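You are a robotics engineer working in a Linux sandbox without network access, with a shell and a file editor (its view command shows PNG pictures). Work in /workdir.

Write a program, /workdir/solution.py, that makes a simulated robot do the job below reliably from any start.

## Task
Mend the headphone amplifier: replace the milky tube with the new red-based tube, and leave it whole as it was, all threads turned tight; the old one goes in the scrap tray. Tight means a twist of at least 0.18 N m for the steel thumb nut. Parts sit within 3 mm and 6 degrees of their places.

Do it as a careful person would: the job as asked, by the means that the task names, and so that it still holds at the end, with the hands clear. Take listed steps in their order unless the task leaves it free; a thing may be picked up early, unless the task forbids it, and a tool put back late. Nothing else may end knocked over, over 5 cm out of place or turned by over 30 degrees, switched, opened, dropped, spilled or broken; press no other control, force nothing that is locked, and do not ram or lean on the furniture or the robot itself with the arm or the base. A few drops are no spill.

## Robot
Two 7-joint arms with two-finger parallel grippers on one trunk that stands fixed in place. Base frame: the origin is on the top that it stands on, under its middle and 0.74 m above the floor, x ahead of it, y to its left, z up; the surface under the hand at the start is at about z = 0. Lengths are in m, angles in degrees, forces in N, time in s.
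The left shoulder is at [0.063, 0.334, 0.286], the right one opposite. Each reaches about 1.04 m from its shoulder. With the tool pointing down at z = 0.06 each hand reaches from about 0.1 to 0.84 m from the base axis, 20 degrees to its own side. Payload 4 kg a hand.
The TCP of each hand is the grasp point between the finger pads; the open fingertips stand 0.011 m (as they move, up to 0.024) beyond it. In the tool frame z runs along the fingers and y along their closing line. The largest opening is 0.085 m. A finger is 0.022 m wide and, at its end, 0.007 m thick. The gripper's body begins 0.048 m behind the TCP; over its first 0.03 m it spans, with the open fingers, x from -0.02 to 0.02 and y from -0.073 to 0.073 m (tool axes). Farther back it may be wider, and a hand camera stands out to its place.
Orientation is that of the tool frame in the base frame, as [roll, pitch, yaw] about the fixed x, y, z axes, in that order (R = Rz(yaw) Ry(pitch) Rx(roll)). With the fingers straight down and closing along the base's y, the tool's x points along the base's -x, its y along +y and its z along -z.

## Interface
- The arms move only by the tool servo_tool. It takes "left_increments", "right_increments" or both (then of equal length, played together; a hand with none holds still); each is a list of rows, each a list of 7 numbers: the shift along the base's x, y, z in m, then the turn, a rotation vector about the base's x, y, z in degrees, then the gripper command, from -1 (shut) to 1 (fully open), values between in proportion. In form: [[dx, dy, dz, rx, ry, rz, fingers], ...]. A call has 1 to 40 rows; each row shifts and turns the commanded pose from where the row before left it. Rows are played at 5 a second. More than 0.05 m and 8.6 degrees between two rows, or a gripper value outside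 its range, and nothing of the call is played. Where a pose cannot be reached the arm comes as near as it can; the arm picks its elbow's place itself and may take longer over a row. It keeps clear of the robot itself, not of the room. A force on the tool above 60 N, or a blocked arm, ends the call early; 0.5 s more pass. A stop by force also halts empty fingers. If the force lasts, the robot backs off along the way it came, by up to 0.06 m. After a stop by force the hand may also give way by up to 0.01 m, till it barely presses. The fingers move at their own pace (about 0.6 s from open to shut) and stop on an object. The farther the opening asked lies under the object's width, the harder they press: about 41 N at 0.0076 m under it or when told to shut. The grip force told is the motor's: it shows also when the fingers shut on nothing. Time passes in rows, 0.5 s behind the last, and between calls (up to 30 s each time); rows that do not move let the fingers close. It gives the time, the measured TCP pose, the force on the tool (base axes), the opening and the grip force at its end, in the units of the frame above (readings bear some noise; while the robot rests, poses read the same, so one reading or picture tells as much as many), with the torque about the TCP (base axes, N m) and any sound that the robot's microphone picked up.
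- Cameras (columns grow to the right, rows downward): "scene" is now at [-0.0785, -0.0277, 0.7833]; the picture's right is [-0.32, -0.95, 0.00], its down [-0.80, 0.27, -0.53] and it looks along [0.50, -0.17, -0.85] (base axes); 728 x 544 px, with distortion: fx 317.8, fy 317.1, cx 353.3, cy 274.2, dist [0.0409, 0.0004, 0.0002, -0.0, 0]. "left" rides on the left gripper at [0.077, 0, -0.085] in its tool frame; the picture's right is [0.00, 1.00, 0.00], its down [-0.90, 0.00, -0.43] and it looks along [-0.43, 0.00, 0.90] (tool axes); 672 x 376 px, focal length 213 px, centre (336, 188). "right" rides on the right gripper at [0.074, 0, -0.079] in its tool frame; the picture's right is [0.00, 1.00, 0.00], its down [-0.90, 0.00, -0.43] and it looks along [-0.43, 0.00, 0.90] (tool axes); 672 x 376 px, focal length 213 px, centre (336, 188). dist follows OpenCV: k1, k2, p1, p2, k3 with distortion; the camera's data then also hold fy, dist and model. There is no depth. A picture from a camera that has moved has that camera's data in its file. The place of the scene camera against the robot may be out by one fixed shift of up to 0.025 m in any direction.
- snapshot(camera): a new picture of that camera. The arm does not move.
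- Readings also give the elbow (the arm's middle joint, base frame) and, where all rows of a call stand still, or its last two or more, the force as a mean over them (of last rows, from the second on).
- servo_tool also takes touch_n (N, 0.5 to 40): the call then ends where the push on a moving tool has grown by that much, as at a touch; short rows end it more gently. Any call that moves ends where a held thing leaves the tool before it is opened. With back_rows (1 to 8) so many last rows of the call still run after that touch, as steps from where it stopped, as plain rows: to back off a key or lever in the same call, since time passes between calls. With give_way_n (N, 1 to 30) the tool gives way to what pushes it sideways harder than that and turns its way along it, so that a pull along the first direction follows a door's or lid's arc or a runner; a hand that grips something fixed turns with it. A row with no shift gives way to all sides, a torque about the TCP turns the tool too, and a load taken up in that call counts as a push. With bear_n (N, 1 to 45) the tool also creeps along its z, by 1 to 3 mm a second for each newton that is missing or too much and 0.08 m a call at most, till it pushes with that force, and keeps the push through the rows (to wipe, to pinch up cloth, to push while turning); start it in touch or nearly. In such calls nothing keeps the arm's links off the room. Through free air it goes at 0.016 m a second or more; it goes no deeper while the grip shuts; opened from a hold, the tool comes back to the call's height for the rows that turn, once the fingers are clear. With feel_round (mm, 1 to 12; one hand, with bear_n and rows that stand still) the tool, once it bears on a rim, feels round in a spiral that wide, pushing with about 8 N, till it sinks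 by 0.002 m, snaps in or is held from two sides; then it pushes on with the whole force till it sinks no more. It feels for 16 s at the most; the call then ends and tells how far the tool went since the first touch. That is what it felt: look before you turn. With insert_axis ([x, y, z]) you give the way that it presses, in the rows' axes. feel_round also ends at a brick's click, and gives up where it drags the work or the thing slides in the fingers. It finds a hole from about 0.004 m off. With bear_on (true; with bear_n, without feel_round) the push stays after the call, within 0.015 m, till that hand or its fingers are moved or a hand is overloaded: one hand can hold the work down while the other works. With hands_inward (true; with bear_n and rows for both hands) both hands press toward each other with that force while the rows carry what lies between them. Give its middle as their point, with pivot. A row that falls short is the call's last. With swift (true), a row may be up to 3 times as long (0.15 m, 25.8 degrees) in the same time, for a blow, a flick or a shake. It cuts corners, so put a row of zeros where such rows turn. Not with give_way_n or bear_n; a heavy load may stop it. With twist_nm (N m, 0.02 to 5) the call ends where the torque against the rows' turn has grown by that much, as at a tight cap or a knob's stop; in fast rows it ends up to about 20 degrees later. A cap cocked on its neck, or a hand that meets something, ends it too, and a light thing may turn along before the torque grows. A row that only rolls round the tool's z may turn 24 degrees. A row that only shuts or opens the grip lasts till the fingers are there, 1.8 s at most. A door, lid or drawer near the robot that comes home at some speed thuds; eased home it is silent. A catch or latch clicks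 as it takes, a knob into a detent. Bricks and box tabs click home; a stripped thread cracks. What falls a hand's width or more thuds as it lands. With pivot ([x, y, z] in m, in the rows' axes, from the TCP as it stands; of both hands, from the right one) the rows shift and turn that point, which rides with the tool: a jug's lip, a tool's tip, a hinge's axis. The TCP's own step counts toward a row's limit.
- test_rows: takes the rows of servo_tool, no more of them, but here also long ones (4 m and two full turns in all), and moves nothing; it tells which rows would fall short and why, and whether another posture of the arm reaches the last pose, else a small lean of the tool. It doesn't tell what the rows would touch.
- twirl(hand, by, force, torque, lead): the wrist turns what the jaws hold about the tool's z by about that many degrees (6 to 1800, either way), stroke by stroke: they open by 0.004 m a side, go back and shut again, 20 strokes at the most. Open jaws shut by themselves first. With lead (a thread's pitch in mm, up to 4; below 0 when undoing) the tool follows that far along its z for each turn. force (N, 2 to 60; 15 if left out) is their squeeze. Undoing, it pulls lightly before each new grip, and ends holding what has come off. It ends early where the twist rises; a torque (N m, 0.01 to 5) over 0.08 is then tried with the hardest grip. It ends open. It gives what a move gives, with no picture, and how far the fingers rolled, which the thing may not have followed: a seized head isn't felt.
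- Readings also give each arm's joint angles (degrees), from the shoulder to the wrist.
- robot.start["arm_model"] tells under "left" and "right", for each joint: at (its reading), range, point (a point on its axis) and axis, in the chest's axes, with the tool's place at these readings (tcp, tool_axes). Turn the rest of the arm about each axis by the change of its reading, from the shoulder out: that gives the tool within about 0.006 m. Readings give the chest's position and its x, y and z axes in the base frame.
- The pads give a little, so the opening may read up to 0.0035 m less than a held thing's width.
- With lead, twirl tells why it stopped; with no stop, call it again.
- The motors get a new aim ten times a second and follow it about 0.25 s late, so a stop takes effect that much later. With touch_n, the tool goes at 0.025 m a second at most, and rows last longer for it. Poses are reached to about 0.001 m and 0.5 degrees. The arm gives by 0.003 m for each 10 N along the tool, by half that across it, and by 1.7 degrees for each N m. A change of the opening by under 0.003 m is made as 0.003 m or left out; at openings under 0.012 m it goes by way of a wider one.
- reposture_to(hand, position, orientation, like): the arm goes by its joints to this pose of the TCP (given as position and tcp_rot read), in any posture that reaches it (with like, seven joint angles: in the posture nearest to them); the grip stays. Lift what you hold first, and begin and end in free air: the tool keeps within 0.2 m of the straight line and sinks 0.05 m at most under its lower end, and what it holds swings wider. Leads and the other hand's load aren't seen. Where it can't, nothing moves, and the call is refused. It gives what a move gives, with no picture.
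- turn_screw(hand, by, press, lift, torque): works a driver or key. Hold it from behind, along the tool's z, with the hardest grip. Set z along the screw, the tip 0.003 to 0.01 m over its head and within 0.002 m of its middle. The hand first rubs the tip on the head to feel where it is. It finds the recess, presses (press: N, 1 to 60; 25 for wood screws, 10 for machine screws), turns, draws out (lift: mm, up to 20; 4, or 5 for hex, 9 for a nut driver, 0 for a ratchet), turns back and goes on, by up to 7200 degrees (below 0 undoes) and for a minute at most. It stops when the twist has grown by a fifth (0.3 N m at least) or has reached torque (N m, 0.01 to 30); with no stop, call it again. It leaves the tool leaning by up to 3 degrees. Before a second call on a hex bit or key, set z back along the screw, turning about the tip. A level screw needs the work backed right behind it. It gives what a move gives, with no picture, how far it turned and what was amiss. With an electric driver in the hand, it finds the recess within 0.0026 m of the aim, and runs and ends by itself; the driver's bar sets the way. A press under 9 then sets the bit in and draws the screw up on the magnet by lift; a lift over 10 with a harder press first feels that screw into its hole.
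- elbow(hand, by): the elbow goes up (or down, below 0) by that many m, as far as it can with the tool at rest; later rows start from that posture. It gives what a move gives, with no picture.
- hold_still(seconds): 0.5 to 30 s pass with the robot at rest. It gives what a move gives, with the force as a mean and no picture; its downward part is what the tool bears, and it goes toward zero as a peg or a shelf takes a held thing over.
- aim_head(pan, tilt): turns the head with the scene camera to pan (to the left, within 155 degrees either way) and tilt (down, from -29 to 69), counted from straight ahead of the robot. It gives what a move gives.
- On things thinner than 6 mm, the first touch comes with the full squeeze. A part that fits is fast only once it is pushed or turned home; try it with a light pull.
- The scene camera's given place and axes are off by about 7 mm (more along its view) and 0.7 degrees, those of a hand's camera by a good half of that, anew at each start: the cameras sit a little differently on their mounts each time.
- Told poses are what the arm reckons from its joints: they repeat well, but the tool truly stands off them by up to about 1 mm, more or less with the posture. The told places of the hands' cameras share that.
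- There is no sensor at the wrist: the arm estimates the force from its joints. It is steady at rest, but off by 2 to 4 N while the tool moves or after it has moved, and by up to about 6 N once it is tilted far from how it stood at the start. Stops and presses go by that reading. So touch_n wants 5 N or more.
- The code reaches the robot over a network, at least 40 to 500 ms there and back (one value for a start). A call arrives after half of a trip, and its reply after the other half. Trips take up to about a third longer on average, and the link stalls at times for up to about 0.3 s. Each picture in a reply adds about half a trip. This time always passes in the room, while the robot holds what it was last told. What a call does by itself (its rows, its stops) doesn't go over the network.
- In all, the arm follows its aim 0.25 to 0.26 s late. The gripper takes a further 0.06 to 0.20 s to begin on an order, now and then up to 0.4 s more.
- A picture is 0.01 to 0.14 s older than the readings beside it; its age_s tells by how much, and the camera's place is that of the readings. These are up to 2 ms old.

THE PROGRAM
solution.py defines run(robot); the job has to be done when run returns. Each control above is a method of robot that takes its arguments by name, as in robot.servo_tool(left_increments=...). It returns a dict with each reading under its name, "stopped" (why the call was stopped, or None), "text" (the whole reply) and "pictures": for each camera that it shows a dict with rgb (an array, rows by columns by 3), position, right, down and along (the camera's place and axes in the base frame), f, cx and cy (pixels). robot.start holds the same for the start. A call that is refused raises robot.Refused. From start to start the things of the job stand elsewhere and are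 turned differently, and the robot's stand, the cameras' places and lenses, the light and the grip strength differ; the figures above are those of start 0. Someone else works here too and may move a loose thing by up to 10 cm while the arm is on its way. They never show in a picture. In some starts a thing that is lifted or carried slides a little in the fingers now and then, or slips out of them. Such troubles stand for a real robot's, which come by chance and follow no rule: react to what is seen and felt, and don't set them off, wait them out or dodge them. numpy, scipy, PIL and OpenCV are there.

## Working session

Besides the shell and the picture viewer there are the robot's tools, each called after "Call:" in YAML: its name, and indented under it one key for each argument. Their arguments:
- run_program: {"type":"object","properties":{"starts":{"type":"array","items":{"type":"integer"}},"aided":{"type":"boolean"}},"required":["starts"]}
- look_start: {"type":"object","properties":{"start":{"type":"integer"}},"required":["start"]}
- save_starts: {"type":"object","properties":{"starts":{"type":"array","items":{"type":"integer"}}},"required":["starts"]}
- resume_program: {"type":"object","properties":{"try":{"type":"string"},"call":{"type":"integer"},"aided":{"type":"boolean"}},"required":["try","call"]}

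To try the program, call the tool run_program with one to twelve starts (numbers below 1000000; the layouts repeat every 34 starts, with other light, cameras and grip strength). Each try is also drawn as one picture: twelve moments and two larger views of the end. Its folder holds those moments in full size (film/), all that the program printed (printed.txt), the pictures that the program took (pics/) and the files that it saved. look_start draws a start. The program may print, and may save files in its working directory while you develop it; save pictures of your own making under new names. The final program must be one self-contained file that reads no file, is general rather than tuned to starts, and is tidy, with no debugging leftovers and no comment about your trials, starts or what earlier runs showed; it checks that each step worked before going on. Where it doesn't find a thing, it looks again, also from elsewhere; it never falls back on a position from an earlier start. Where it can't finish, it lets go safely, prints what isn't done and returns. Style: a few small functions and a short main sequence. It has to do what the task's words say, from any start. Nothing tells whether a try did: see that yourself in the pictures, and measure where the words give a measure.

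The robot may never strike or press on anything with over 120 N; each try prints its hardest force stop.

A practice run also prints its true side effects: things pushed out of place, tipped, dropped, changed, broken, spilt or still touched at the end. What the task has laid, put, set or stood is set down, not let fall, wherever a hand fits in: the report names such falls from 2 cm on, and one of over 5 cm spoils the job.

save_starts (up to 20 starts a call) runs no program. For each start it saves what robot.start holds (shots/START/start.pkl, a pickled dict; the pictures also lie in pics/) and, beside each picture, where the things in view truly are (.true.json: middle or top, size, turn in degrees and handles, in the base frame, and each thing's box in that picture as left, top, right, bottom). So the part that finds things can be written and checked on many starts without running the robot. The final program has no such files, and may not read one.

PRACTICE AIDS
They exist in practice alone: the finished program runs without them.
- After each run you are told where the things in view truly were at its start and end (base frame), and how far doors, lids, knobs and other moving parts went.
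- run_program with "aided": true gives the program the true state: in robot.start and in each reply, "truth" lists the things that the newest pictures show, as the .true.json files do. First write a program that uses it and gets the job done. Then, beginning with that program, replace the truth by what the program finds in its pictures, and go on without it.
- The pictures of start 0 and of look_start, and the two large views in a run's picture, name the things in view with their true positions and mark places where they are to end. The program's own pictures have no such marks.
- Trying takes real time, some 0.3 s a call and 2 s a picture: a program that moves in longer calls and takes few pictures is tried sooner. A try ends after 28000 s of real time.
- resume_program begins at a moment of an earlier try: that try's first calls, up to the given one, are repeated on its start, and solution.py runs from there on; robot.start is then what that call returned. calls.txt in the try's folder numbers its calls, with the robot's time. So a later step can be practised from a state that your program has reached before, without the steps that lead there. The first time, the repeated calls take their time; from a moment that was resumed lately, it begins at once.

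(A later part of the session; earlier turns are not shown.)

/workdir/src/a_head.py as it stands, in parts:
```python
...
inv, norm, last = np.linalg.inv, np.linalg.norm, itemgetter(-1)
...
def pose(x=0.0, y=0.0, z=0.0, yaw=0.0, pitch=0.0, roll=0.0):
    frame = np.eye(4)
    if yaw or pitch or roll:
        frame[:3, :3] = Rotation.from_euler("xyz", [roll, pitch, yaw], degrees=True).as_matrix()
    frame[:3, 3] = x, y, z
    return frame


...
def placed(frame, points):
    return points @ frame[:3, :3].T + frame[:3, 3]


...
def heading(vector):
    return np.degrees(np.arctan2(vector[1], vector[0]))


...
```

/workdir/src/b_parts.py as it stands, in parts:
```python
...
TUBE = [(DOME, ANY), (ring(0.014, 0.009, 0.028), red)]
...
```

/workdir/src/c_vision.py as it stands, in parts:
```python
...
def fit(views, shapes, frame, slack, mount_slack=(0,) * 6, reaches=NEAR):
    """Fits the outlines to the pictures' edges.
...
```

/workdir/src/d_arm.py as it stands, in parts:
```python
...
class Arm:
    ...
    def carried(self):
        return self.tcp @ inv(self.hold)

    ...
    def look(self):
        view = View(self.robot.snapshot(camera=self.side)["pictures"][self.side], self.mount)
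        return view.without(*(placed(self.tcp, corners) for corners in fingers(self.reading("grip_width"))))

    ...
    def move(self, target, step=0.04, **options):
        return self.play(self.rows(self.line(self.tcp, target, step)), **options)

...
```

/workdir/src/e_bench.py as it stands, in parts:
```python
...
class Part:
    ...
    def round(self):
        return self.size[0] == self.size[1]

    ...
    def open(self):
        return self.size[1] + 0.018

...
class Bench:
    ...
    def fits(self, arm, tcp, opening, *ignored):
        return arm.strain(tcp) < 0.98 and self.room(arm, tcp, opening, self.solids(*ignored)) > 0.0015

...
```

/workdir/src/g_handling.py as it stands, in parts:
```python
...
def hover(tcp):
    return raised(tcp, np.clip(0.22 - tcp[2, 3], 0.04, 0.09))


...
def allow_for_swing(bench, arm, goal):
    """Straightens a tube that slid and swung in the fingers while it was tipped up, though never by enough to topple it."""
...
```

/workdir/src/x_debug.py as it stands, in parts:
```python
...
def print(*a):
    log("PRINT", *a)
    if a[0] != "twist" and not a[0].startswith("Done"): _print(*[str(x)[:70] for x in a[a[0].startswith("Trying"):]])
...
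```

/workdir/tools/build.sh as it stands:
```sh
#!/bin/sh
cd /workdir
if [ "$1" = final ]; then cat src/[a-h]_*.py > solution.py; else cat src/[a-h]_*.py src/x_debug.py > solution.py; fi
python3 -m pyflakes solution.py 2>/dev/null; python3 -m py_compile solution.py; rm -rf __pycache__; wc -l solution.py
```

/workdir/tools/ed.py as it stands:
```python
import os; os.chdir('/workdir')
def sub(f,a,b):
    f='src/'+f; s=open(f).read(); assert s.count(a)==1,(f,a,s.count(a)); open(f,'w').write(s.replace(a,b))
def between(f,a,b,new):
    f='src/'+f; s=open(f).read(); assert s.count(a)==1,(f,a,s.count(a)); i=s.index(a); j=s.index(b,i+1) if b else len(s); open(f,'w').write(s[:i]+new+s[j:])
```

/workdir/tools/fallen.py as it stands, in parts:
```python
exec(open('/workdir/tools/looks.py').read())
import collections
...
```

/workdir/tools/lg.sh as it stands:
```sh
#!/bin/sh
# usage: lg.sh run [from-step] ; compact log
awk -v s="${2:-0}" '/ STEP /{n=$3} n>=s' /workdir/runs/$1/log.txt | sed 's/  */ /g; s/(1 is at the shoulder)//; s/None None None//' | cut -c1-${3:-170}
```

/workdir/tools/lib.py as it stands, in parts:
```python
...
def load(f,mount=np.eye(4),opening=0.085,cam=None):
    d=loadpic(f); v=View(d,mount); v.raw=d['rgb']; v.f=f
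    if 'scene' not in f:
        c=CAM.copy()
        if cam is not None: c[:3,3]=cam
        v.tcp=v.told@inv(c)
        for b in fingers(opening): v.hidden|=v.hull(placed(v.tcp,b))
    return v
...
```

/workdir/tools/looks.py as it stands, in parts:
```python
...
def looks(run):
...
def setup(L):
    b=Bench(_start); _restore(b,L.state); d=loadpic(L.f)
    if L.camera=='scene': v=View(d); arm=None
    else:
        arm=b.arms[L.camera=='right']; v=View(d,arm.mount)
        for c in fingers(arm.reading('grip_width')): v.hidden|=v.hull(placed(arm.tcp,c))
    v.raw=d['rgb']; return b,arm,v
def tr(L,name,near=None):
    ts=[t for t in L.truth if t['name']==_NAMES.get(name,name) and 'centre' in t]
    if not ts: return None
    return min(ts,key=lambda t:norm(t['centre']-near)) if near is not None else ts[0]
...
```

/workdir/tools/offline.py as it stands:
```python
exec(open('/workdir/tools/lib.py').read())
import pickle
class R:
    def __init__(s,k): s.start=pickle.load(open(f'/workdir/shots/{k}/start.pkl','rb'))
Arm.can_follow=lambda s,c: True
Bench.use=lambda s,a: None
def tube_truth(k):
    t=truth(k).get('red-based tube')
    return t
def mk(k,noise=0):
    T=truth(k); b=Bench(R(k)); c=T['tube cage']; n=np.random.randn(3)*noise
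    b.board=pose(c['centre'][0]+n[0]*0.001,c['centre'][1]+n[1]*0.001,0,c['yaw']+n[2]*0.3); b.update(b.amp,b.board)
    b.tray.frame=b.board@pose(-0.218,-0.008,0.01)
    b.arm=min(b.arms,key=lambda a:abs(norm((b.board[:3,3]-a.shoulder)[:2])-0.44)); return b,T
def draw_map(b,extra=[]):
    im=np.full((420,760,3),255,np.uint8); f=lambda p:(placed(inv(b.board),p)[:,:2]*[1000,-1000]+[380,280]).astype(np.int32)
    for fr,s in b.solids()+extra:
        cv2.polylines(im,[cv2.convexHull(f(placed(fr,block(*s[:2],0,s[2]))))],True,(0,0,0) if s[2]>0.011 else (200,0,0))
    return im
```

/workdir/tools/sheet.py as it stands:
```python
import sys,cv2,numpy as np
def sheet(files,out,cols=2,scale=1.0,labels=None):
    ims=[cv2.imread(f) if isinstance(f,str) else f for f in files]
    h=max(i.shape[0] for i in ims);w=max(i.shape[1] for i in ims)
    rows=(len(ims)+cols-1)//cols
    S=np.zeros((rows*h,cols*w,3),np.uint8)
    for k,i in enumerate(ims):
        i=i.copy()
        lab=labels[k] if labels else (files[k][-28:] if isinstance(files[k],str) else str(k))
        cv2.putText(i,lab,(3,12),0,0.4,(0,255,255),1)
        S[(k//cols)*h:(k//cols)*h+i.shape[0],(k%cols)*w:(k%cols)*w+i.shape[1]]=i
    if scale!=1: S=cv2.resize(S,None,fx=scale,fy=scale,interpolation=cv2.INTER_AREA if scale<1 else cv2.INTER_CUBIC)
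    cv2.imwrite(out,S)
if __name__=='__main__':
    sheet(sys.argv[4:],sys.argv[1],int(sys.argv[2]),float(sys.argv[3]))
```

Call:
resume_program:
  try: "058_start5"
  call: 42
  aided: true

```text
start 5: the program ran to its end; ended at 203 s after 26 calls; force stops 0; side effects: none; picture: runs/062_start5/film.png
truly, at the start (base frame, m): tube shield middle [0.183, -0.1, 0.097], turned -90.0 degrees; tube cage middle [0.183, -0.1, 0.105], turned -90.0 degrees; output tube middle [0.183, -0.058, 0.096], turned -90.0 degrees; steel thumb nut middle [0.183, -0.028, 0.158], turned -90.0 degrees; steel thumb nut middle [0.183, -0.172, 0.158], turned -90.0 degrees; scrap top [0.175, 0.118, 0.014], turned -90.0 degrees; amp leaflet middle [0.538, -0.54, 0.133], turned -90.0 degrees; blue tape carton middle [0.565, 0.16, 0.009], turned -93.0 degrees; yellow band t-shirt middle [0.273, -0.665, 0.035], its own corners (two of the hem, then the upper outer ends) [[0.193, -0.659, 0.002], [0.272, -0.639, 0.001], [0.291, -0.763, 0.001], [0.213, -0.592, 0.003]], the middle of its top edge [0.366, -0.717, 0.002], 18% lying open; headphone amplifier middle [0.215, -0.1, 0.085], turned -90.0 degrees; black project board middle [0.26, -0.1, 0.011], turned -90.0 degrees
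truly, at the end (base frame, m): tube shield middle [0.183, -0.1, 0.097], turned -90.0 degrees; tube cage middle [0.183, -0.1, 0.105], turned -90.0 degrees; red-based tube middle [0.359, 0.114, 0.046], turned 135.0 degrees; steel thumb nut middle [0.183, -0.028, 0.158], turned -90.0 degrees; steel thumb nut middle [0.183, -0.172, 0.158], turned -90.0 degrees; scrap top [0.175, 0.118, 0.014], turned -90.0 degrees; purple patch plug middle [0.12, 0.607, 0.006], turned 0.0 degrees; yellow band t-shirt middle [0.273, -0.665, 0.035], its own corners (two of the hem, then the upper outer ends) [[0.193, -0.659, 0.002], [0.272, -0.639, 0.001], [0.291, -0.763, 0.001], [0.213, -0.592, 0.003]], the middle of its top edge [0.366, -0.717, 0.002], 18% lying open; purple patch plug middle [0.16, 0.607, 0.006], turned 0.0 degrees; small brown tray middle [0.098, -0.768, 0.009], turned -90.0 degrees; blue patch plug middle [0.02, 0.607, 0.006], turned 0.0 degrees; orange patch lead middle [0.07, 0.563, 0.003]; blue patch plug middle [-0.02, 0.607, 0.006], turned 0.0 degrees; purple patch lead middle [0.14, 0.508, 0.003]; orange patch plug middle [0.09, 0.463, 0.006], turned 0.0 degrees; blue patch lead middle [0.0, 0.507, 0.003]
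Stopped: practice stop. Not done: open the amplifier, scrap the milky 
end 4 cpu 6
```

```bash
cd /workdir && tools/lg.sh 062_start5 3 200 | head -30
```

```text
[0] STEP 3 transfer new tube
[0] plan left new tube on_the_mat 0.85 tippi None 
[0] plan right new tube on_the_mat 0.85 tippi -215.0 175.0 10.0 / 0 0 -120 hold -13.0 0.0 57.1 / 180 -50 0 cpu 2.2
[141] #1 tube 0.41 401.2 -94.9 14.6 / 178 89 -110 err [ 0.5 -4. -0.1] tilt 92
[149] took 0.026 35.5 q [-35. 48. 8. 123. 14. 48. 12.] F [ 1.5 -1.2 -0.7]
[151] slide servo_tool new tube [ 4. -2. -0.] tilt 92 z 0.039
[162] slide servo_tool new tube [ 1. -0. 4.] tilt 1 z 0.234
[163] swing 0.0 -0.0 0.0 / -0 0 0 err [-1.3 0.1 -3.2] tilt 1
[170] slide servo_tool new tube [ 1. -0. 4.] tilt 1 z 0.042
[170] push True from -215.6 175.7 100.3 / -0 0 -120 to -214.3 174.9 6.9 / 0 0 -120 F [ 0.6 -0.9 0.9]
[170] let go new tube -214.3 174.9 6.9 / 0 0 -120 F [ 0.6 -0.9 0.9] w 0.026
[173] #3 tube 0.56 -217.1 176.5 10.0 / 0 0 90 err [ 0.7 2.9 -0.5]
[195] plan left cage on_the_mat 0 top_h 115.0 160.0 10.0 / 0 0 -0 hold 0.0 0.0 86.0 / 180 0 0 
[195] PRINT Stopped: practice stop. Not done: open the amplifier, scrap the milky tube, put the new tube in, close the amplifier, screw both nuts tight.
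```

```bash
cd /workdir && cat tools/lib.py | head -12; cat > /tmp/sw6.py <<'E'
exec(open('/workdir/tools/looks.py').read())
for run,i in (('061_start5',1),('062_start5',1)):
    L=looks(run)[i]; b,arm,v=setup(L); t=tr(L,'new tube'); arm.look=lambda: v; arm.move=lambda *a: None
    goal=b.board@pose(-0.215,0.175,0.01,-120)
    def rep(tag):
        c=placed(arm.carried,np.array([0,0,0.0355])); print(run,tag,'err',((c-t['centre'])*1000).round(1),'tilt',np.degrees(np.arccos(arm.carried[2,2])).round(1),'true tilt',t['tilt'])
    rep('before'); allow_for_swing(b,arm,goal); rep('after')
E
python3 /tmp/sw6.py
```

```text
import json,glob,sys,time,re
import numpy as np,cv2
np.set_printoptions(precision=4,suppress=True,linewidth=200)
for _f in sorted(glob.glob(__import__('os').environ.get('SRC','/workdir/src')+'/[a-h]_*.py')): exec(compile(open(_f).read(),_f,'exec'))
sys.path.insert(0,'/workdir/tools')
from sheet import sheet
CAM=np.eye(4); CAM[:3,:3]=Rotation.from_matrix(np.array([[0,1,0],[-0.903,0,-0.43],[-0.43,0,0.903]]).T).as_matrix(); CAM[:3,3]=0.0755,0,-0.082
def loadpic(f):
    d=json.load(open(f[:-4]+'.json')); d['rgb']=cv2.imread(f)[:,:,::-1].copy(); return d
def load(f,mount=np.eye(4),opening=0.085,cam=None):
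    d=loadpic(f); v=View(d,mount); v.raw=d['rgb']; v.f=f
    if 'scene' not in f:
061_start5 before err [ 9.7 -5.7 -4.1] tilt 0.3 true tilt 11
061_start5 after err [ -0.9   0.4 -11.4] tilt 9.2 true tilt 11
062_start5 before err [-1.3  0.1 -3.2] tilt 0.5 true tilt 1
062_start5 after err [-1.3  0.1 -3.2] tilt 0.5 true tilt 1
```

```bash
cd /workdir && python3 - <<'E'
exec(open('tools/ed.py').read())
between('g_handling.py','def allow_for_swing','def set_down','''def allow_for_swing(bench, arm, goal):
    """Straightens a tube that swung in the fingers while it was tipped up, though never by enough to topple it."""
    def fitted(slide, swing):
        frame, _, support = fit([view], shapes, arm.tcp @ pivot @ pose(z=slide, pitch=swing), (0.003, 0.001, 0.003, 0, 3, 0))
        return heading((inv(arm.tcp) @ frame)[[2, 0], 2]), support + 0.05 * (slide == swing == 0)

    view, pivot = arm.look(), pose(z=0.017)
    shapes = [(placed(inv(arm.hold @ pivot), corners), tone) for corners, tone in TUBE]
    swing, _ = max((fitted(*start) for start in product((0, 0.006, 0.012), (0, -15, 15))), key=last)
    hold = arm.hold @ pivot @ pose(pitch=-np.clip(swing, -9, 9)) @ inv(pivot)
    if abs(swing) > 3 and bench.fits(arm, goal @ hold, arm.load.open, arm.load):
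        arm.hold = hold
        arm.move(hover(goal @ hold), 0.02)


''')
E
python3 /tmp/sw6.py; cp -r src old/src_062; tools/build.sh; cat tools/sum.sh
```

```text
061_start5 before err [ 9.7 -5.7 -4.1] tilt 0.3 true tilt 11
061_start5 after err [ 8.2 -4.8 -3.9] tilt 9.2 true tilt 11
062_start5 before err [-1.3  0.1 -3.2] tilt 0.5 true tilt 1
062_start5 after err [-1.3  0.1 -3.2] tilt 0.5 true tilt 1
1484 solution.py
#!/bin/sh
# notable events per try
for d in /workdir/runs/$1_start*; do echo "== $(basename $d)"; grep -h "PRINT\| ! \|slide \|Error\|twist" $d/log.txt | grep -v "heard: pop'\]\|heard: snap'\]\|test_rows" | sed 's/  */ /g; s/PRINT //; s/Trying again://; s/; the commanded pose is now the measured one//; s/twist mean /t/; s/ top /,/' | cut -c1-${2:-130} | awk '/^\[[0-9]*\] t-?0/{printf "%s ",$2; next} {print}' | head -${3:-14}; echo; done
```

```bash
cd /workdir && tools/build.sh final && cat > tools/unused.py <<'E'
import ast,re,collections
src=open('/workdir/solution.py').read(); tree=ast.parse(src)
loads=collections.Counter()
for n in ast.walk(tree):
    if isinstance(n,ast.Name) and isinstance(n.ctx,ast.Load): loads[n.id]+=1
    if isinstance(n,ast.Attribute) and isinstance(n.ctx,ast.Load): loads[n.attr]+=1
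for n in ast.walk(tree):
    if isinstance(n,(ast.FunctionDef,ast.ClassDef)) and not loads[n.name] and not n.name.startswith('__'): print('def',n.name)
    if isinstance(n,ast.Name) and isinstance(n.ctx,ast.Store) and not loads[n.id] and n.id!='_': print('name',n.id,n.lineno)
    if isinstance(n,ast.Attribute) and isinstance(n.ctx,ast.Store) and not loads[n.attr]: print('attr',n.attr,n.lineno)
    if isinstance(n,ast.alias) and not loads[(n.asname or n.name).split('.')[0]]: print('import',n.name)
    if isinstance(n,ast.FunctionDef):
        used={m.id for m in ast.walk(n) if isinstance(m,ast.Name) and isinstance(m.ctx,ast.Load)}
        for a in n.args.args:
            if a.arg not in used and a.arg!='self': print('arg',n.name,a.arg)
        for m in ast.walk(n):
            if isinstance(m,ast.Name) and isinstance(m.ctx,ast.Store) and m.id not in used and m.id!='_': print('local',n.name,m.id)
print('longest line',max(map(len,src.split('\n'))),'longest functions',sorted(((n.end_lineno-n.lineno+1,n.name) for n in ast.walk(tree) if isinstance(n,ast.FunctionDef)),reverse=True)[:6])
print([w for w in re.findall(r'open\(|truth|pickle|debug|start \d|trial',src)])
E
python3 tools/unused.py
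```

```text
1361 solution.py
local search score
local search score
def run
name score 300
name score 303
longest line 142 longest functions [(29, 'fit'), (28, 'plan'), (27, 'edges'), (25, 'standing'), (23, 'survey'), (22, 'take')]
['open(']
```

Call:
run_program:
  starts: [96,97,98,99,100,101,102,103,104,105,106,107]
  aided: false

```text
start 96: the program ran to its end; ended at 1138 s after 586 calls; force stops 0; side effects: none; picture: runs/063_start96/film.png
truly, at the start (base frame, m): tube shield middle [0.366, -0.129, 0.097], turned 135.0 degrees; tube cage middle [0.366, -0.129, 0.105], turned 135.0 degrees; output tube middle [0.395, -0.159, 0.096], turned 135.0 degrees; output tube middle [0.336, -0.1, 0.096], turned 135.0 degrees; red-based tube middle [0.267, 0.1, 0.014], turned 51.0 degrees; steel thumb nut middle [0.417, -0.18, 0.158], turned 135.0 degrees; steel thumb nut middle [0.315, -0.078, 0.158], turned 135.0 degrees; scrap top [0.525, -0.278, 0.014], turned 135.0 degrees; headphone amplifier middle [0.343, -0.152, 0.085], turned 135.0 degrees; scrap tray middle [0.525, -0.278, 0.023], turned 135.0 degrees; blue tape carton middle [0.279, -0.583, 0.009], turned 132.0 degrees; black project board middle [0.311, -0.184, 0.011], turned 135.0 degrees
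truly, at the end (base frame, m): tube cage middle [0.367, -0.129, 0.105], turned 134.0 degrees; red-based tube middle [0.367, -0.128, 0.096], turned 37.0 degrees; steel thumb nut middle [0.417, -0.18, 0.158], turned -64.0 degrees; steel thumb nut middle [0.316, -0.077, 0.158], turned 118.0 degrees; milky tube middle [0.529, -0.264, 0.028], turned -165.0 degrees; scrap top [0.526, -0.277, 0.014], turned 135.0 degrees; blue tape carton middle [0.279, -0.583, 0.009], turned 132.0 degrees; red tape carton middle [0.389, -0.7, 0.009], turned 139.0 degrees
Done: the new tube is in, both thumb nuts are tight and the milky tube lies in the scrap tray.

start 97: the program ran to its end; ended at 963 s after 536 calls; force stops 0; side effects: none; picture: runs/063_start97/film.png
truly, at the start (base frame, m): tube shield middle [0.183, -0.1, 0.097], turned -90.0 degrees; tube cage middle [0.183, -0.1, 0.105], turned -90.0 degrees; red-based tube middle [0.08, -0.219, 0.014], turned -118.0 degrees; steel thumb nut middle [0.183, -0.028, 0.158], turned -90.0 degrees; steel thumb nut middle [0.183, -0.172, 0.158], turned -90.0 degrees; scrap top [0.175, 0.118, 0.014], turned -90.0 degrees; headphone amplifier middle [0.215, -0.1, 0.085], turned -90.0 degrees; black project board middle [0.26, -0.1, 0.011], turned -90.0 degrees
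truly, at the end (base frame, m): tube shield middle [0.181, -0.099, 0.097], turned -90.0 degrees; tube cage middle [0.181, -0.098, 0.105], turned -91.0 degrees; steel thumb nut middle [0.182, -0.026, 0.158], turned -94.0 degrees; steel thumb nut middle [0.18, -0.17, 0.158], turned 81.0 degrees; milky tube middle [0.162, 0.109, 0.028], turned -26.0 degrees; scrap top [0.175, 0.118, 0.014], turned -90.0 degrees; yellow band t-shirt middle [0.273, -0.665, 0.035], its own corners (two of the hem, then the upper outer ends) [[0.193, -0.659, 0.002], [0.272, -0.639, 0.001], [0.291, -0.763, 0.001], [0.213, -0.592, 0.003]], the middle of its top edge [0.366, -0.717, 0.002], 18% lying open; blue patch plug middle [0.02, 0.607, 0.006], turned 0.0 degrees; small brown tray middle [0.098, -0.768, 0.009], turned -90.0 degrees; orange patch lead middle [0.07, 0.563, 0.003]; blue patch plug middle [-0.02, 0.607, 0.006], turned 0.0 degrees; blue patch lead middle [0.0, 0.507, 0.003]; orange patch plug middle [0.05, 0.463, 0.006], turned 0.0 degrees; orange cloth middle [0.31, 0.534, 0.018], its own corners [[0.297, 0.542, 0.001], [0.24, 0.448, 0.002], [0.333, 0.529, 0.003], [0.354, 0.663, -0.001]], 29% lying open; white patch lead middle [-0.07, 0.562, 0.003]; white patch plug middle [-0.05, 0.463, 0.006], turned 0.0 degrees
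Done: the new tube is in, both thumb nuts are tight and the milky tube lies in the scrap tray.

start 98: the program ran to its end; ended at 1098 s after 556 calls; force stops 0; side effects: none; picture: runs/063_start98/film.png
truly, at the start (base frame, m): tube shield middle [0.183, -0.1, 0.097], turned -90.0 degrees; tube cage middle [0.183, -0.1, 0.105], turned -90.0 degrees; red-based tube middle [0.084, -0.238, 0.014], turned 25.0 degrees; steel thumb nut middle [0.183, -0.028, 0.158], turned -90.0 degrees; steel thumb nut middle [0.183, -0.172, 0.158], turned -90.0 degrees; scrap top [0.175, 0.118, 0.014], turned -90.0 degrees; amp leaflet middle [0.542, -0.488, 0.133], turned -88.0 degrees; blue tape carton middle [0.565, 0.16, 0.009], turned -93.0 degrees; yellow band t-shirt middle [0.273, -0.665, 0.035], its own corners (two of the hem, then the upper outer ends) [[0.193, -0.659, 0.002], [0.272, -0.639, 0.001], [0.291, -0.763, 0.001], [0.213, -0.592, 0.003]], the middle of its top edge [0.366, -0.717, 0.002], 18% lying open; headphone amplifier middle [0.215, -0.1, 0.085], turned -90.0 degrees
truly, at the end (base frame, m): tube shield middle [0.183, -0.101, 0.097], turned -90.0 degrees; tube cage middle [0.183, -0.101, 0.105], turned -90.0 degrees; steel thumb nut middle [0.184, -0.028, 0.158], turned -93.0 degrees; steel thumb nut middle [0.183, -0.172, 0.158], turned 65.0 degrees; milky tube middle [0.163, 0.104, 0.028], turned -19.0 degrees; scrap top [0.175, 0.117, 0.014], turned -90.0 degrees; purple patch plug middle [0.12, 0.607, 0.006], turned 0.0 degrees; yellow band t-shirt middle [0.273, -0.665, 0.035], its own corners (two of the hem, then the upper outer ends) [[0.193, -0.659, 0.002], [0.272, -0.639, 0.001], [0.291, -0.763, 0.001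], [0.213, -0.592, 0.003]], the middle of its top edge [0.366, -0.717, 0.002], 18% lying open; blue patch plug middle [0.02, 0.607, 0.006], turned 0.0 degrees; small brown tray middle [0.098, -0.768, 0.009], turned -90.0 degrees; orange patch lead middle [0.07, 0.563, 0.003]; blue patch plug middle [-0.02, 0.607, 0.006], turned 0.0 degrees; blue patch lead middle [0.0, 0.507, 0.003]; orange cloth middle [0.31, 0.534, 0.018], its own corners [[0.297, 0.542, 0.001], [0.24, 0.448, 0.002], [0.333, 0.529, 0.003], [0.354, 0.663, -0.001]], 29% lying open; white patch lead middle [-0.07, 0.562, 0.003]; white patch plug middle [-0.05, 0.463, 0.006], turned 0.0 degrees
Done: the new tube is in, both thumb nuts are tight and the milky tube lies in the scrap tray.

start 99: the program ran to its end; ended at 1056 s after 590 calls; force stops 0; side effects: none; picture: runs/063_start99/film.png
truly, at the start (base frame, m): tube shield middle [0.183, -0.1, 0.097], turned -90.0 degrees; tube cage middle [0.183, -0.1, 0.105], turned -90.0 degrees; red-based tube middle [0.191, -0.249, 0.024], turned 62.0 degrees; steel thumb nut middle [0.183, -0.028, 0.158], turned -90.0 degrees; steel thumb nut middle [0.183, -0.172, 0.158], turned -90.0 degrees; scrap top [0.175, 0.118, 0.014], turned -90.0 degrees; blue tape carton middle [0.565, 0.16, 0.009], turned -93.0 degrees; amp leaflet middle [0.518, -0.481, 0.133], turned -91.0 degrees; red tape carton middle [0.57, 0.32, 0.009], turned -86.0 degrees; headphone amplifier middle [0.215, -0.1, 0.085], turned -90.0 degrees; black project board middle [0.26, -0.1, 0.011], turned -90.0 degrees
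truly, at the end (base frame, m): tube shield middle [0.182, -0.101, 0.097], turned -89.0 degrees; tube cage middle [0.183, -0.101, 0.105], turned -90.0 degrees; steel thumb nut middle [0.182, -0.029, 0.158], turned -134.0 degrees; steel thumb nut middle [0.184, -0.173, 0.158], turned 19.0 degrees; milky tube middle [0.165, 0.129, 0.028], turned -27.0 degrees; scrap top [0.176, 0.117, 0.014], turned -90.0 degrees; yellow band t-shirt middle [0.273, -0.665, 0.035], its own corners (two of the hem, then the upper outer ends) [[0.193, -0.659, 0.002], [0.272, -0.639, 0.001], [0.291, -0.763, 0.001], [0.213, -0.592, 0.003]], the middle of its top edge [0.366, -0.717, 0.002], 18% lying open; blue patch plug middle [0.02, 0.607, 0.006], turned 0.0 degrees; small brown tray middle [0.098, -0.768, 0.009], turned -90.0 degrees; orange patch lead middle [0.07, 0.563, 0.003]; blue patch plug middle [-0.02, 0.607, 0.006], turned 0.0 degrees; blue patch lead middle [0.0, 0.507, 0.003]; orange patch plug middle [0.05, 0.463, 0.006], turned 0.0 degrees; orange cloth middle [0.31, 0.534, 0.018], its own corners [[0.297, 0.542, 0.001], [0.24, 0.448, 0.002], [0.333, 0.529, 0.003], [0.354, 0.663, -0.001]], 29% lying open; white patch lead middle [-0.07, 0.562, 0.003]; white patch plug middle [-0.05, 0.463, 0.006], turned 0.0 degrees
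Done: the new tube is in, both thumb nuts are tight and the milky tube lies in the scrap tray.

start 100: the program ran to its end; ended at 1194 s after 585 calls; force stops 0; side effects: none; picture: runs/063_start100/film.png
truly, at the start (base frame, m): tube shield middle [0.183, -0.1, 0.097], turned -90.0 degrees; tube cage middle [0.183, -0.1, 0.105], turned -90.0 degrees; red-based tube middle [0.207, -0.248, 0.024], turned 170.0 degrees; steel thumb nut middle [0.183, -0.028, 0.158], turned -90.0 degrees; steel thumb nut middle [0.183, -0.172, 0.158], turned -90.0 degrees; scrap top [0.175, 0.118, 0.014], turned -90.0 degrees; amp leaflet middle [0.531, -0.508, 0.133], turned -92.0 degrees; blue tape carton middle [0.565, 0.16, 0.009], turned -93.0 degrees; red tape carton middle [0.57, 0.32, 0.009], turned -86.0 degrees
truly, at the end (base frame, m): tube shield middle [0.186, -0.1, 0.097], turned -91.0 degrees; tube cage middle [0.187, -0.101, 0.105], turned -91.0 degrees; steel thumb nut middle [0.188, -0.028, 0.158], turned -110.0 degrees; steel thumb nut middle [0.185, -0.172, 0.158], turned 73.0 degrees; milky tube middle [0.173, 0.113, 0.028], turned -23.0 degrees; scrap top [0.176, 0.117, 0.014], turned -90.0 degrees; yellow band t-shirt middle [0.273, -0.665, 0.035], its own corners (two of the hem, then the upper outer ends) [[0.193, -0.659, 0.002], [0.272, -0.639, 0.001], [0.291, -0.763, 0.001], [0.213, -0.592, 0.003]], the middle of its top edge [0.366, -0.717, 0.002], 18% lying open; small brown tray middle [0.098, -0.768, 0.009], turned -90.0 degrees; blue patch plug middle [0.02, 0.607, 0.006], turned 0.0 degrees; orange patch lead middle [0.07, 0.563, 0.003]; blue patch plug middle [-0.02, 0.607, 0.006], turned 0.0 degrees; blue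 patch lead middle [0.0, 0.507, 0.003]; orange patch plug middle [0.05, 0.463, 0.006], turned 0.0 degrees; orange cloth middle [0.31, 0.534, 0.018], its own corners [[0.297, 0.542, 0.001], [0.24, 0.448, 0.002], [0.333, 0.529, 0.003], [0.354, 0.663, -0.001]], 29% lying open; white patch lead middle [-0.07, 0.562, 0.003]; white patch plug middle [-0.05, 0.463, 0.006], turned 0.0 degrees
Done: the new tube is in, both thumb nuts are tight and the milky tube lies in the scrap tray.

start 101: the program ran to its end; ended at 1056 s after 567 calls; force stops 0; side effects: none; picture: runs/063_start101/film.png
truly, at the start (base frame, m): tube shield middle [0.183, -0.1, 0.097], turned -90.0 degrees; tube cage middle [0.183, -0.1, 0.105], turned -90.0 degrees; red-based tube middle [0.22, -0.366, 0.024], turned 174.0 degrees; steel thumb nut middle [0.183, -0.028, 0.158], turned -90.0 degrees; steel thumb nut middle [0.183, -0.172, 0.158], turned -90.0 degrees; scrap top [0.175, 0.118, 0.014], turned -90.0 degrees; amp leaflet middle [0.528, -0.563, 0.133], turned -87.0 degrees; blue tape carton middle [0.565, 0.16, 0.009], turned -93.0 degrees; yellow band t-shirt middle [0.273, -0.665, 0.035], its own corners (two of the hem, then the upper outer ends) [[0.193, -0.659, 0.002], [0.272, -0.639, 0.001], [0.291, -0.763, 0.001], [0.213, -0.592, 0.003]], the middle of its top edge [0.366, -0.717, 0.002], 18% lying open; headphone amplifier middle [0.215, -0.1, 0.085], turned -90.0 degrees; black project board middle [0.26, -0.1, 0.011], turned -90.0 degrees
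truly, at the end (base frame, m): tube shield middle [0.181, -0.1, 0.097], turned -91.0 degrees; tube cage middle [0.182, -0.1, 0.105], turned -90.0 degrees; steel thumb nut middle [0.182, -0.027, 0.158], turned -78.0 degrees; steel thumb nut middle [0.182, -0.171, 0.158], turned 81.0 degrees; milky tube middle [0.174, 0.109, 0.028], turned 141.0 degrees; scrap top [0.175, 0.118, 0.014], turned -90.0 degrees; yellow band t-shirt middle [0.273, -0.665, 0.035], its own corners (two of the hem, then the upper outer ends) [[0.193, -0.659, 0.002], [0.272, -0.639, 0.001], [0.291, -0.763, 0.001], [0.213, -0.592, 0.003]], the middle of its top edge [0.366, -0.717, 0.002], 18% lying open; small brown tray middle [0.098, -0.768, 0.009], turned -90.0 degrees; blue patch plug middle [0.02, 0.607, 0.006], turned 0.0 degrees; orange patch lead middle [0.07, 0.563, 0.003]; blue patch plug middle [-0.02, 0.607, 0.006], turned 0.0 degrees; blue patch lead middle [0.0, 0.507, 0.003]; orange patch plug middle [0.05, 0.463, 0.006], turned 0.0 degrees; orange cloth middle [0.31, 0.534, 0.018], its own corners [[0.297, 0.542, 0.001], [0.24, 0.448, 0.002], [0.333, 0.529, 0.003], [0.354, 0.663, -0.001]], 29% lying open; white patch lead middle [-0.07, 0.562, 0.003]; white patch plug middle [-0.05, 0.463, 0.006], turned 0.0 degrees
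Trying again: the left thumb nut is not where it was
Done: the new tube is in, both thumb nuts are tight and the milky tube lies in the scrap tray.

start 102: the program ran to its end; ended at 1078 s after 573 calls; force stops 0; side effects: none; picture: runs/063_start102/film.png
truly, at the start (base frame, m): tube shield middle [0.366, -0.129, 0.097], turned 135.0 degrees; tube cage middle [0.366, -0.129, 0.105], turned 135.0 degrees; output tube middle [0.395, -0.159, 0.096], turned 135.0 degrees; output tube middle [0.336, -0.1, 0.096], turned 135.0 degrees; red-based tube middle [0.315, 0.068, 0.014], turned -23.0 degrees; steel thumb nut middle [0.417, -0.18, 0.158], turned 135.0 degrees; steel thumb nut middle [0.315, -0.078, 0.158], turned 135.0 degrees; scrap top [0.525, -0.278, 0.014], turned 135.0 degrees; headphone amplifier middle [0.343, -0.152, 0.085], turned 135.0 degrees; blue tape carton middle [0.279, -0.583, 0.009], turned 132.0 degrees; scrap tray middle [0.525, -0.278, 0.023], turned 135.0 degrees
truly, at the end (base frame, m): tube cage middle [0.366, -0.128, 0.105], turned 135.0 degrees; red-based tube middle [0.367, -0.129, 0.096], turned 66.0 degrees; steel thumb nut middle [0.418, -0.179, 0.158], turned -61.0 degrees; steel thumb nut middle [0.316, -0.078, 0.158], turned 142.0 degrees; milky tube middle [0.525, -0.273, 0.028], turned -154.0 degrees; scrap top [0.526, -0.278, 0.014], turned 135.0 degrees; blue tape carton middle [0.279, -0.583, 0.009], turned 132.0 degrees; red tape carton middle [0.389, -0.7, 0.009], turned 139.0 degrees
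Done: the new tube is in, both thumb nuts are tight and the milky tube lies in the scrap tray.

start 103: the program ran to its end; ended at 1238 s after 625 calls; force stops 0; side effects: none; picture: runs/063_start103/film.png
truly, at the start (base frame, m): tube shield middle [0.183, -0.1, 0.097], turned -90.0 degrees; tube cage middle [0.183, -0.1, 0.105], turned -90.0 degrees; red-based tube middle [0.197, -0.302, 0.024], turned 46.0 degrees; steel thumb nut middle [0.183, -0.028, 0.158], turned -90.0 degrees; steel thumb nut middle [0.183, -0.172, 0.158], turned -90.0 degrees; scrap top [0.175, 0.118, 0.014], turned -90.0 degrees; amp leaflet middle [0.539, -0.575, 0.133], turned -88.0 degrees; blue tape carton middle [0.565, 0.16, 0.009], turned -93.0 degrees; yellow band t-shirt middle [0.273, -0.665, 0.035], its own corners (two of the hem, then the upper outer ends) [[0.193, -0.659, 0.002], [0.272, -0.639, 0.001], [0.291, -0.763, 0.001], [0.213, -0.592, 0.003]], the middle of its top edge [0.366, -0.717, 0.002], 18% lying open; headphone amplifier middle [0.215, -0.1, 0.085], turned -90.0 degrees; black project board middle [0.26, -0.1, 0.011], turned -90.0 degrees
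truly, at the end (base frame, m): tube shield middle [0.181, -0.1, 0.097], turned -90.0 degrees; tube cage middle [0.181, -0.1, 0.105], turned -90.0 degrees; steel thumb nut middle [0.182, -0.028, 0.158], turned -125.0 degrees; steel thumb nut middle [0.182, -0.172, 0.158], turned 80.0 degrees; milky tube middle [0.168, 0.118, 0.028], turned -25.0 degrees; scrap top [0.175, 0.118, 0.014], turned -90.0 degrees; yellow band t-shirt middle [0.273, -0.665, 0.035], its own corners (two of the hem, then the upper outer ends) [[0.193, -0.659, 0.002], [0.272, -0.639, 0.001], [0.291, -0.763, 0.001], [0.213, -0.592, 0.003]], the middle of its top edge [0.366, -0.717, 0.002], 18% lying open; blue patch plug middle [0.02, 0.607, 0.006], turned 0.0 degrees; small brown tray middle [0.098, -0.768, 0.009], turned -90.0 degrees; orange patch lead middle [0.07, 0.563, 0.003]; blue patch plug middle [-0.02, 0.607, 0.006], turned 0.0 degrees; blue patch lead middle [0.0, 0.507, 0.003]; orange patch plug middle [0.05, 0.463, 0.006], turned 0.0 degrees; orange cloth middle [0.31, 0.534, 0.018], its own corners [[0.297, 0.542, 0.001], [0.24, 0.448, 0.002], [0.333, 0.529, 0.003], [0.354, 0.663, -0.001]], 29% lying open; white patch lead middle [-0.07, 0.562, 0.003]; white patch plug middle [-0.05, 0.463, 0.006], turned 0.0 degrees
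Done: the new tube is in, both thumb nuts are tight and the milky tube lies in the scrap tray.

start 104: the program ran to its end; ended at 1098 s after 589 calls; force stops 0; side effects: none; picture: runs/063_start104/film.png
truly, at the start (base frame, m): tube shield middle [0.233, 0.25, 0.097], turned -90.0 degrees; tube cage middle [0.233, 0.25, 0.105], turned -90.0 degrees; output tube middle [0.233, 0.292, 0.096], turned -90.0 degrees; output tube middle [0.233, 0.208, 0.096], turned -90.0 degrees; red-based tube middle [0.139, -0.001, 0.014], turned -43.0 degrees; steel thumb nut middle [0.233, 0.322, 0.158], turned -90.0 degrees; steel thumb nut middle [0.233, 0.178, 0.158], turned -90.0 degrees; scrap top [0.225, 0.468, 0.014], turned -90.0 degrees; scrap tray middle [0.225, 0.468, 0.023], turned -90.0 degrees; amp leaflet middle [0.582, -0.185, 0.133], turned -89.0 degrees; headphone amplifier middle [0.265, 0.25, 0.085], turned -90.0 degrees; blue tape carton middle [0.615, 0.51, 0.009], turned -93.0 degrees; black project board middle [0.31, 0.25, 0.011], turned -90.0 degrees
truly, at the end (base frame, m): tube shield middle [0.234, 0.252, 0.097], turned -90.0 degrees; retainer bar middle [0.234, 0.252, 0.142], turned -90.0 degrees; tube cage middle [0.234, 0.253, 0.105], turned -90.0 degrees; output tube middle [0.233, 0.294, 0.096], turned -90.0 degrees; output tube middle [0.233, 0.21, 0.096], turned -90.0 degrees; red-based tube middle [0.233, 0.253, 0.096], turned 51.0 degrees; steel thumb nut middle [0.234, 0.324, 0.158], turned -96.0 degrees; steel thumb nut middle [0.233, 0.18, 0.158], turned 125.0 degrees; milky tube middle [0.234, 0.447, 0.028], turned 154.0 degrees; scrap top [0.226, 0.469, 0.014], turned -90.0 degrees; orange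 patch plug middle [0.14, 0.813, 0.006], turned 0.0 degrees; orange patch plug middle [0.1, 0.813, 0.006], turned 0.0 degrees; white patch plug middle [0.0, 0.813, 0.006], turned 0.0 degrees; scrap tray middle [0.226, 0.469, 0.023], turned -90.0 degrees; blue patch lead middle [0.05, 0.857, 0.003]; purple patch lead middle [0.19, 0.858, 0.003]
Trying again: the right thumb nut slipped out of the fingers
Done: the new tube is in, both thumb nuts are tight and the milky tube lies in the scrap tray.

start 105: the program ran to its end; ended at 1140 s after 574 calls; force stops 0; side effects: none; picture: runs/063_start105/film.png
truly, at the start (base frame, m): tube shield middle [0.183, -0.1, 0.097], turned -90.0 degrees; tube cage middle [0.183, -0.1, 0.105], turned -90.0 degrees; red-based tube middle [0.087, -0.117, 0.014], turned 140.0 degrees; steel thumb nut middle [0.183, -0.028, 0.158], turned -90.0 degrees; steel thumb nut middle [0.183, -0.172, 0.158], turned -90.0 degrees; scrap top [0.175, 0.118, 0.014], turned -90.0 degrees; blue tape carton middle [0.565, 0.16, 0.009], turned -93.0 degrees; amp leaflet middle [0.518, -0.476, 0.133], turned -92.0 degrees; red tape carton middle [0.57, 0.32, 0.009], turned -86.0 degrees; headphone amplifier middle [0.215, -0.1, 0.085], turned -90.0 degrees
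truly, at the end (base frame, m): tube shield middle [0.183, -0.101, 0.097], turned -91.0 degrees; tube cage middle [0.184, -0.101, 0.105], turned -90.0 degrees; steel thumb nut middle [0.184, -0.028, 0.158], turned -119.0 degrees; steel thumb nut middle [0.184, -0.172, 0.158], turned 82.0 degrees; milky tube middle [0.165, 0.112, 0.028], turned -28.0 degrees; scrap top [0.175, 0.118, 0.014], turned -90.0 degrees; yellow band t-shirt middle [0.273, -0.665, 0.035], its own corners (two of the hem, then the upper outer ends) [[0.193, -0.659, 0.002], [0.272, -0.639, 0.001], [0.291, -0.763, 0.001], [0.213, -0.592, 0.003]], the middle of its top edge [0.366, -0.717, 0.002], 18% lying open; blue patch plug middle [0.02, 0.607, 0.006], turned 0.0 degrees; small brown tray middle [0.098, -0.768, 0.009], turned -90.0 degrees; orange patch lead middle [0.07, 0.563, 0.003]; blue patch plug middle [-0.02, 0.607, 0.006], turned 0.0 degrees; blue patch lead middle [0.0, 0.507, 0.003]; orange patch plug middle [0.05, 0.463, 0.006], turned 0.0 degrees; orange cloth middle [0.31, 0.534, 0.018], its own corners [[0.297, 0.542, 0.001], [0.24, 0.448, 0.002], [0.333, 0.529, 0.003], [0.354, 0.663, -0.001]], 29% lying open; white patch lead middle [-0.07, 0.562, 0.003]; white patch plug middle [-0.05, 0.463, 0.006], turned 0.0 degrees
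Done: the new tube is in, both thumb nuts are tight and the milky tube lies in the scrap tray.

start 106: the program ran to its end; ended at 1359 s after 593 calls; force stops 0; side effects: none; picture: runs/063_start106/film.png
truly, at the start (base frame, m): tube shield middle [0.366, -0.129, 0.097], turned 135.0 degrees; tube cage middle [0.366, -0.129, 0.105], turned 135.0 degrees; output tube middle [0.395, -0.159, 0.096], turned 135.0 degrees; output tube middle [0.336, -0.1, 0.096], turned 135.0 degrees; red-based tube middle [0.326, 0.056, 0.014], turned 32.0 degrees; steel thumb nut middle [0.417, -0.18, 0.158], turned 135.0 degrees; steel thumb nut middle [0.315, -0.078, 0.158], turned 135.0 degrees; scrap top [0.525, -0.278, 0.014], turned 135.0 degrees; scrap tray middle [0.525, -0.278, 0.023], turned 135.0 degrees; blue tape carton middle [0.279, -0.583, 0.009], turned 132.0 degrees; headphone amplifier middle [0.343, -0.152, 0.085], turned 135.0 degrees; black project board middle [0.311, -0.184, 0.011], turned 135.0 degrees; red tape carton middle [0.389, -0.7, 0.009], turned 139.0 degrees
truly, at the end (base frame, m): tube cage middle [0.368, -0.127, 0.105], turned 134.0 degrees; red-based tube middle [0.368, -0.128, 0.096], turned 168.0 degrees; steel thumb nut middle [0.418, -0.18, 0.158], turned -61.0 degrees; steel thumb nut middle [0.318, -0.077, 0.158], turned 142.0 degrees; milky tube middle [0.532, -0.271, 0.028], turned 171.0 degrees; scrap top [0.526, -0.277, 0.014], turned 135.0 degrees; blue tape carton middle [0.279, -0.583, 0.009], turned 132.0 degrees; red tape carton middle [0.389, -0.7, 0.009], turned 139.0 degrees
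Trying again: the right thumb nut slipped out of the fingers
Done: the new tube is in, both thumb nuts are tight and the milky tube lies in the scrap tray.

start 107: the program ran to its end; ended at 1145 s after 632 calls; force stops 0; side effects: none; picture: runs/063_start107/film.png
truly, at the start (base frame, m): tube shield middle [0.183, -0.1, 0.097], turned -90.0 degrees; tube cage middle [0.183, -0.1, 0.105], turned -90.0 degrees; steel thumb nut middle [0.183, -0.028, 0.158], turned -90.0 degrees; steel thumb nut middle [0.183, -0.172, 0.158], turned -90.0 degrees; scrap top [0.175, 0.118, 0.014], turned -90.0 degrees; amp leaflet middle [0.538, -0.54, 0.133], turned -90.0 degrees; blue tape carton middle [0.565, 0.16, 0.009], turned -93.0 degrees; headphone amplifier middle [0.215, -0.1, 0.085], turned -90.0 degrees; yellow band t-shirt middle [0.273, -0.665, 0.035], its own corners (two of the hem, then the upper outer ends) [[0.193, -0.659, 0.002], [0.272, -0.639, 0.001], [0.291, -0.763, 0.001], [0.213, -0.592, 0.003]], the middle of its top edge [0.366, -0.717, 0.002], 18% lying open
truly, at the end (base frame, m): tube shield middle [0.181, -0.096, 0.097], turned -91.0 degrees; tube cage middle [0.181, -0.095, 0.105], turned -91.0 degrees; steel thumb nut middle [0.182, -0.024, 0.158], turned -132.0 degrees; steel thumb nut middle [0.18, -0.168, 0.158], turned 74.0 degrees; milky tube middle [0.17, 0.118, 0.028], turned -25.0 degrees; scrap top [0.175, 0.119, 0.014], turned -90.0 degrees; yellow band t-shirt middle [0.273, -0.665, 0.035], its own corners (two of the hem, then the upper outer ends) [[0.193, -0.659, 0.002], [0.272, -0.639, 0.001], [0.291, -0.763, 0.001], [0.213, -0.592, 0.003]], the middle of its top edge [0.366, -0.717,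 0.002], 18% lying open; blue patch plug middle [0.02, 0.607, 0.006], turned 0.0 degrees; small brown tray middle [0.098, -0.768, 0.009], turned -90.0 degrees; orange patch lead middle [0.07, 0.563, 0.003]; blue patch plug middle [-0.02, 0.607, 0.006], turned 0.0 degrees; blue patch lead middle [0.0, 0.507, 0.003]; orange patch plug middle [0.05, 0.463, 0.006], turned 0.0 degrees; orange cloth middle [0.31, 0.534, 0.018], its own corners [[0.297, 0.542, 0.001], [0.24, 0.448, 0.002], [0.333, 0.529, 0.003], [0.354, 0.663, -0.001]], 29% lying open; white patch lead middle [-0.07, 0.562, 0.003]; white patch plug middle [-0.05, 0.463, 0.006], turned 0.0 degrees
Done: the new tube is in, both thumb nuts are tight and the milky tube lies in the scrap tray.
```

```bash
cd /workdir && ls runs | tail -14 && cat src/[a-h]_*.py | cmp - solution.py && echo "solution.py = final build" && cp solution.py old/solution_063.py && ls runs/063_start96 runs/063_start96/film && python3 -c "
import cv2,glob
print(cv2.imread('runs/063_start96/film.png').shape)
for f in sorted(glob.glob('runs/063_start96/film/*'))[-4:]: print(f, cv2.imread(f).shape if f.endswith(('png','jpg')) else '')"
```

```text
061_start5
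062_start5
063_start100
063_start101
063_start102
063_start103
063_start104
063_start105
063_start106
063_start107
063_start96
063_start97
063_start98
063_start99
solution.py = final build
runs/063_start96:
calls.txt
film
film.png
pics
printed.txt
solution.py

runs/063_start96/film:
00_0s.png
01_44s.png
02_95s.png
03_140s.png
04_196s.png
05_287s.png
06_358s.png
07_500s.png
08_698s.png
09_860s.png
10_1010s.png
11_1138s.png
(1000, 1280, 3)
runs/063_start96/film/08_698s.png (400, 640, 3)
runs/063_start96/film/09_860s.png (400, 640, 3)
runs/063_start96/film/10_1010s.png (400, 640, 3)
runs/063_start96/film/11_1138s.png (400, 640, 3)
```

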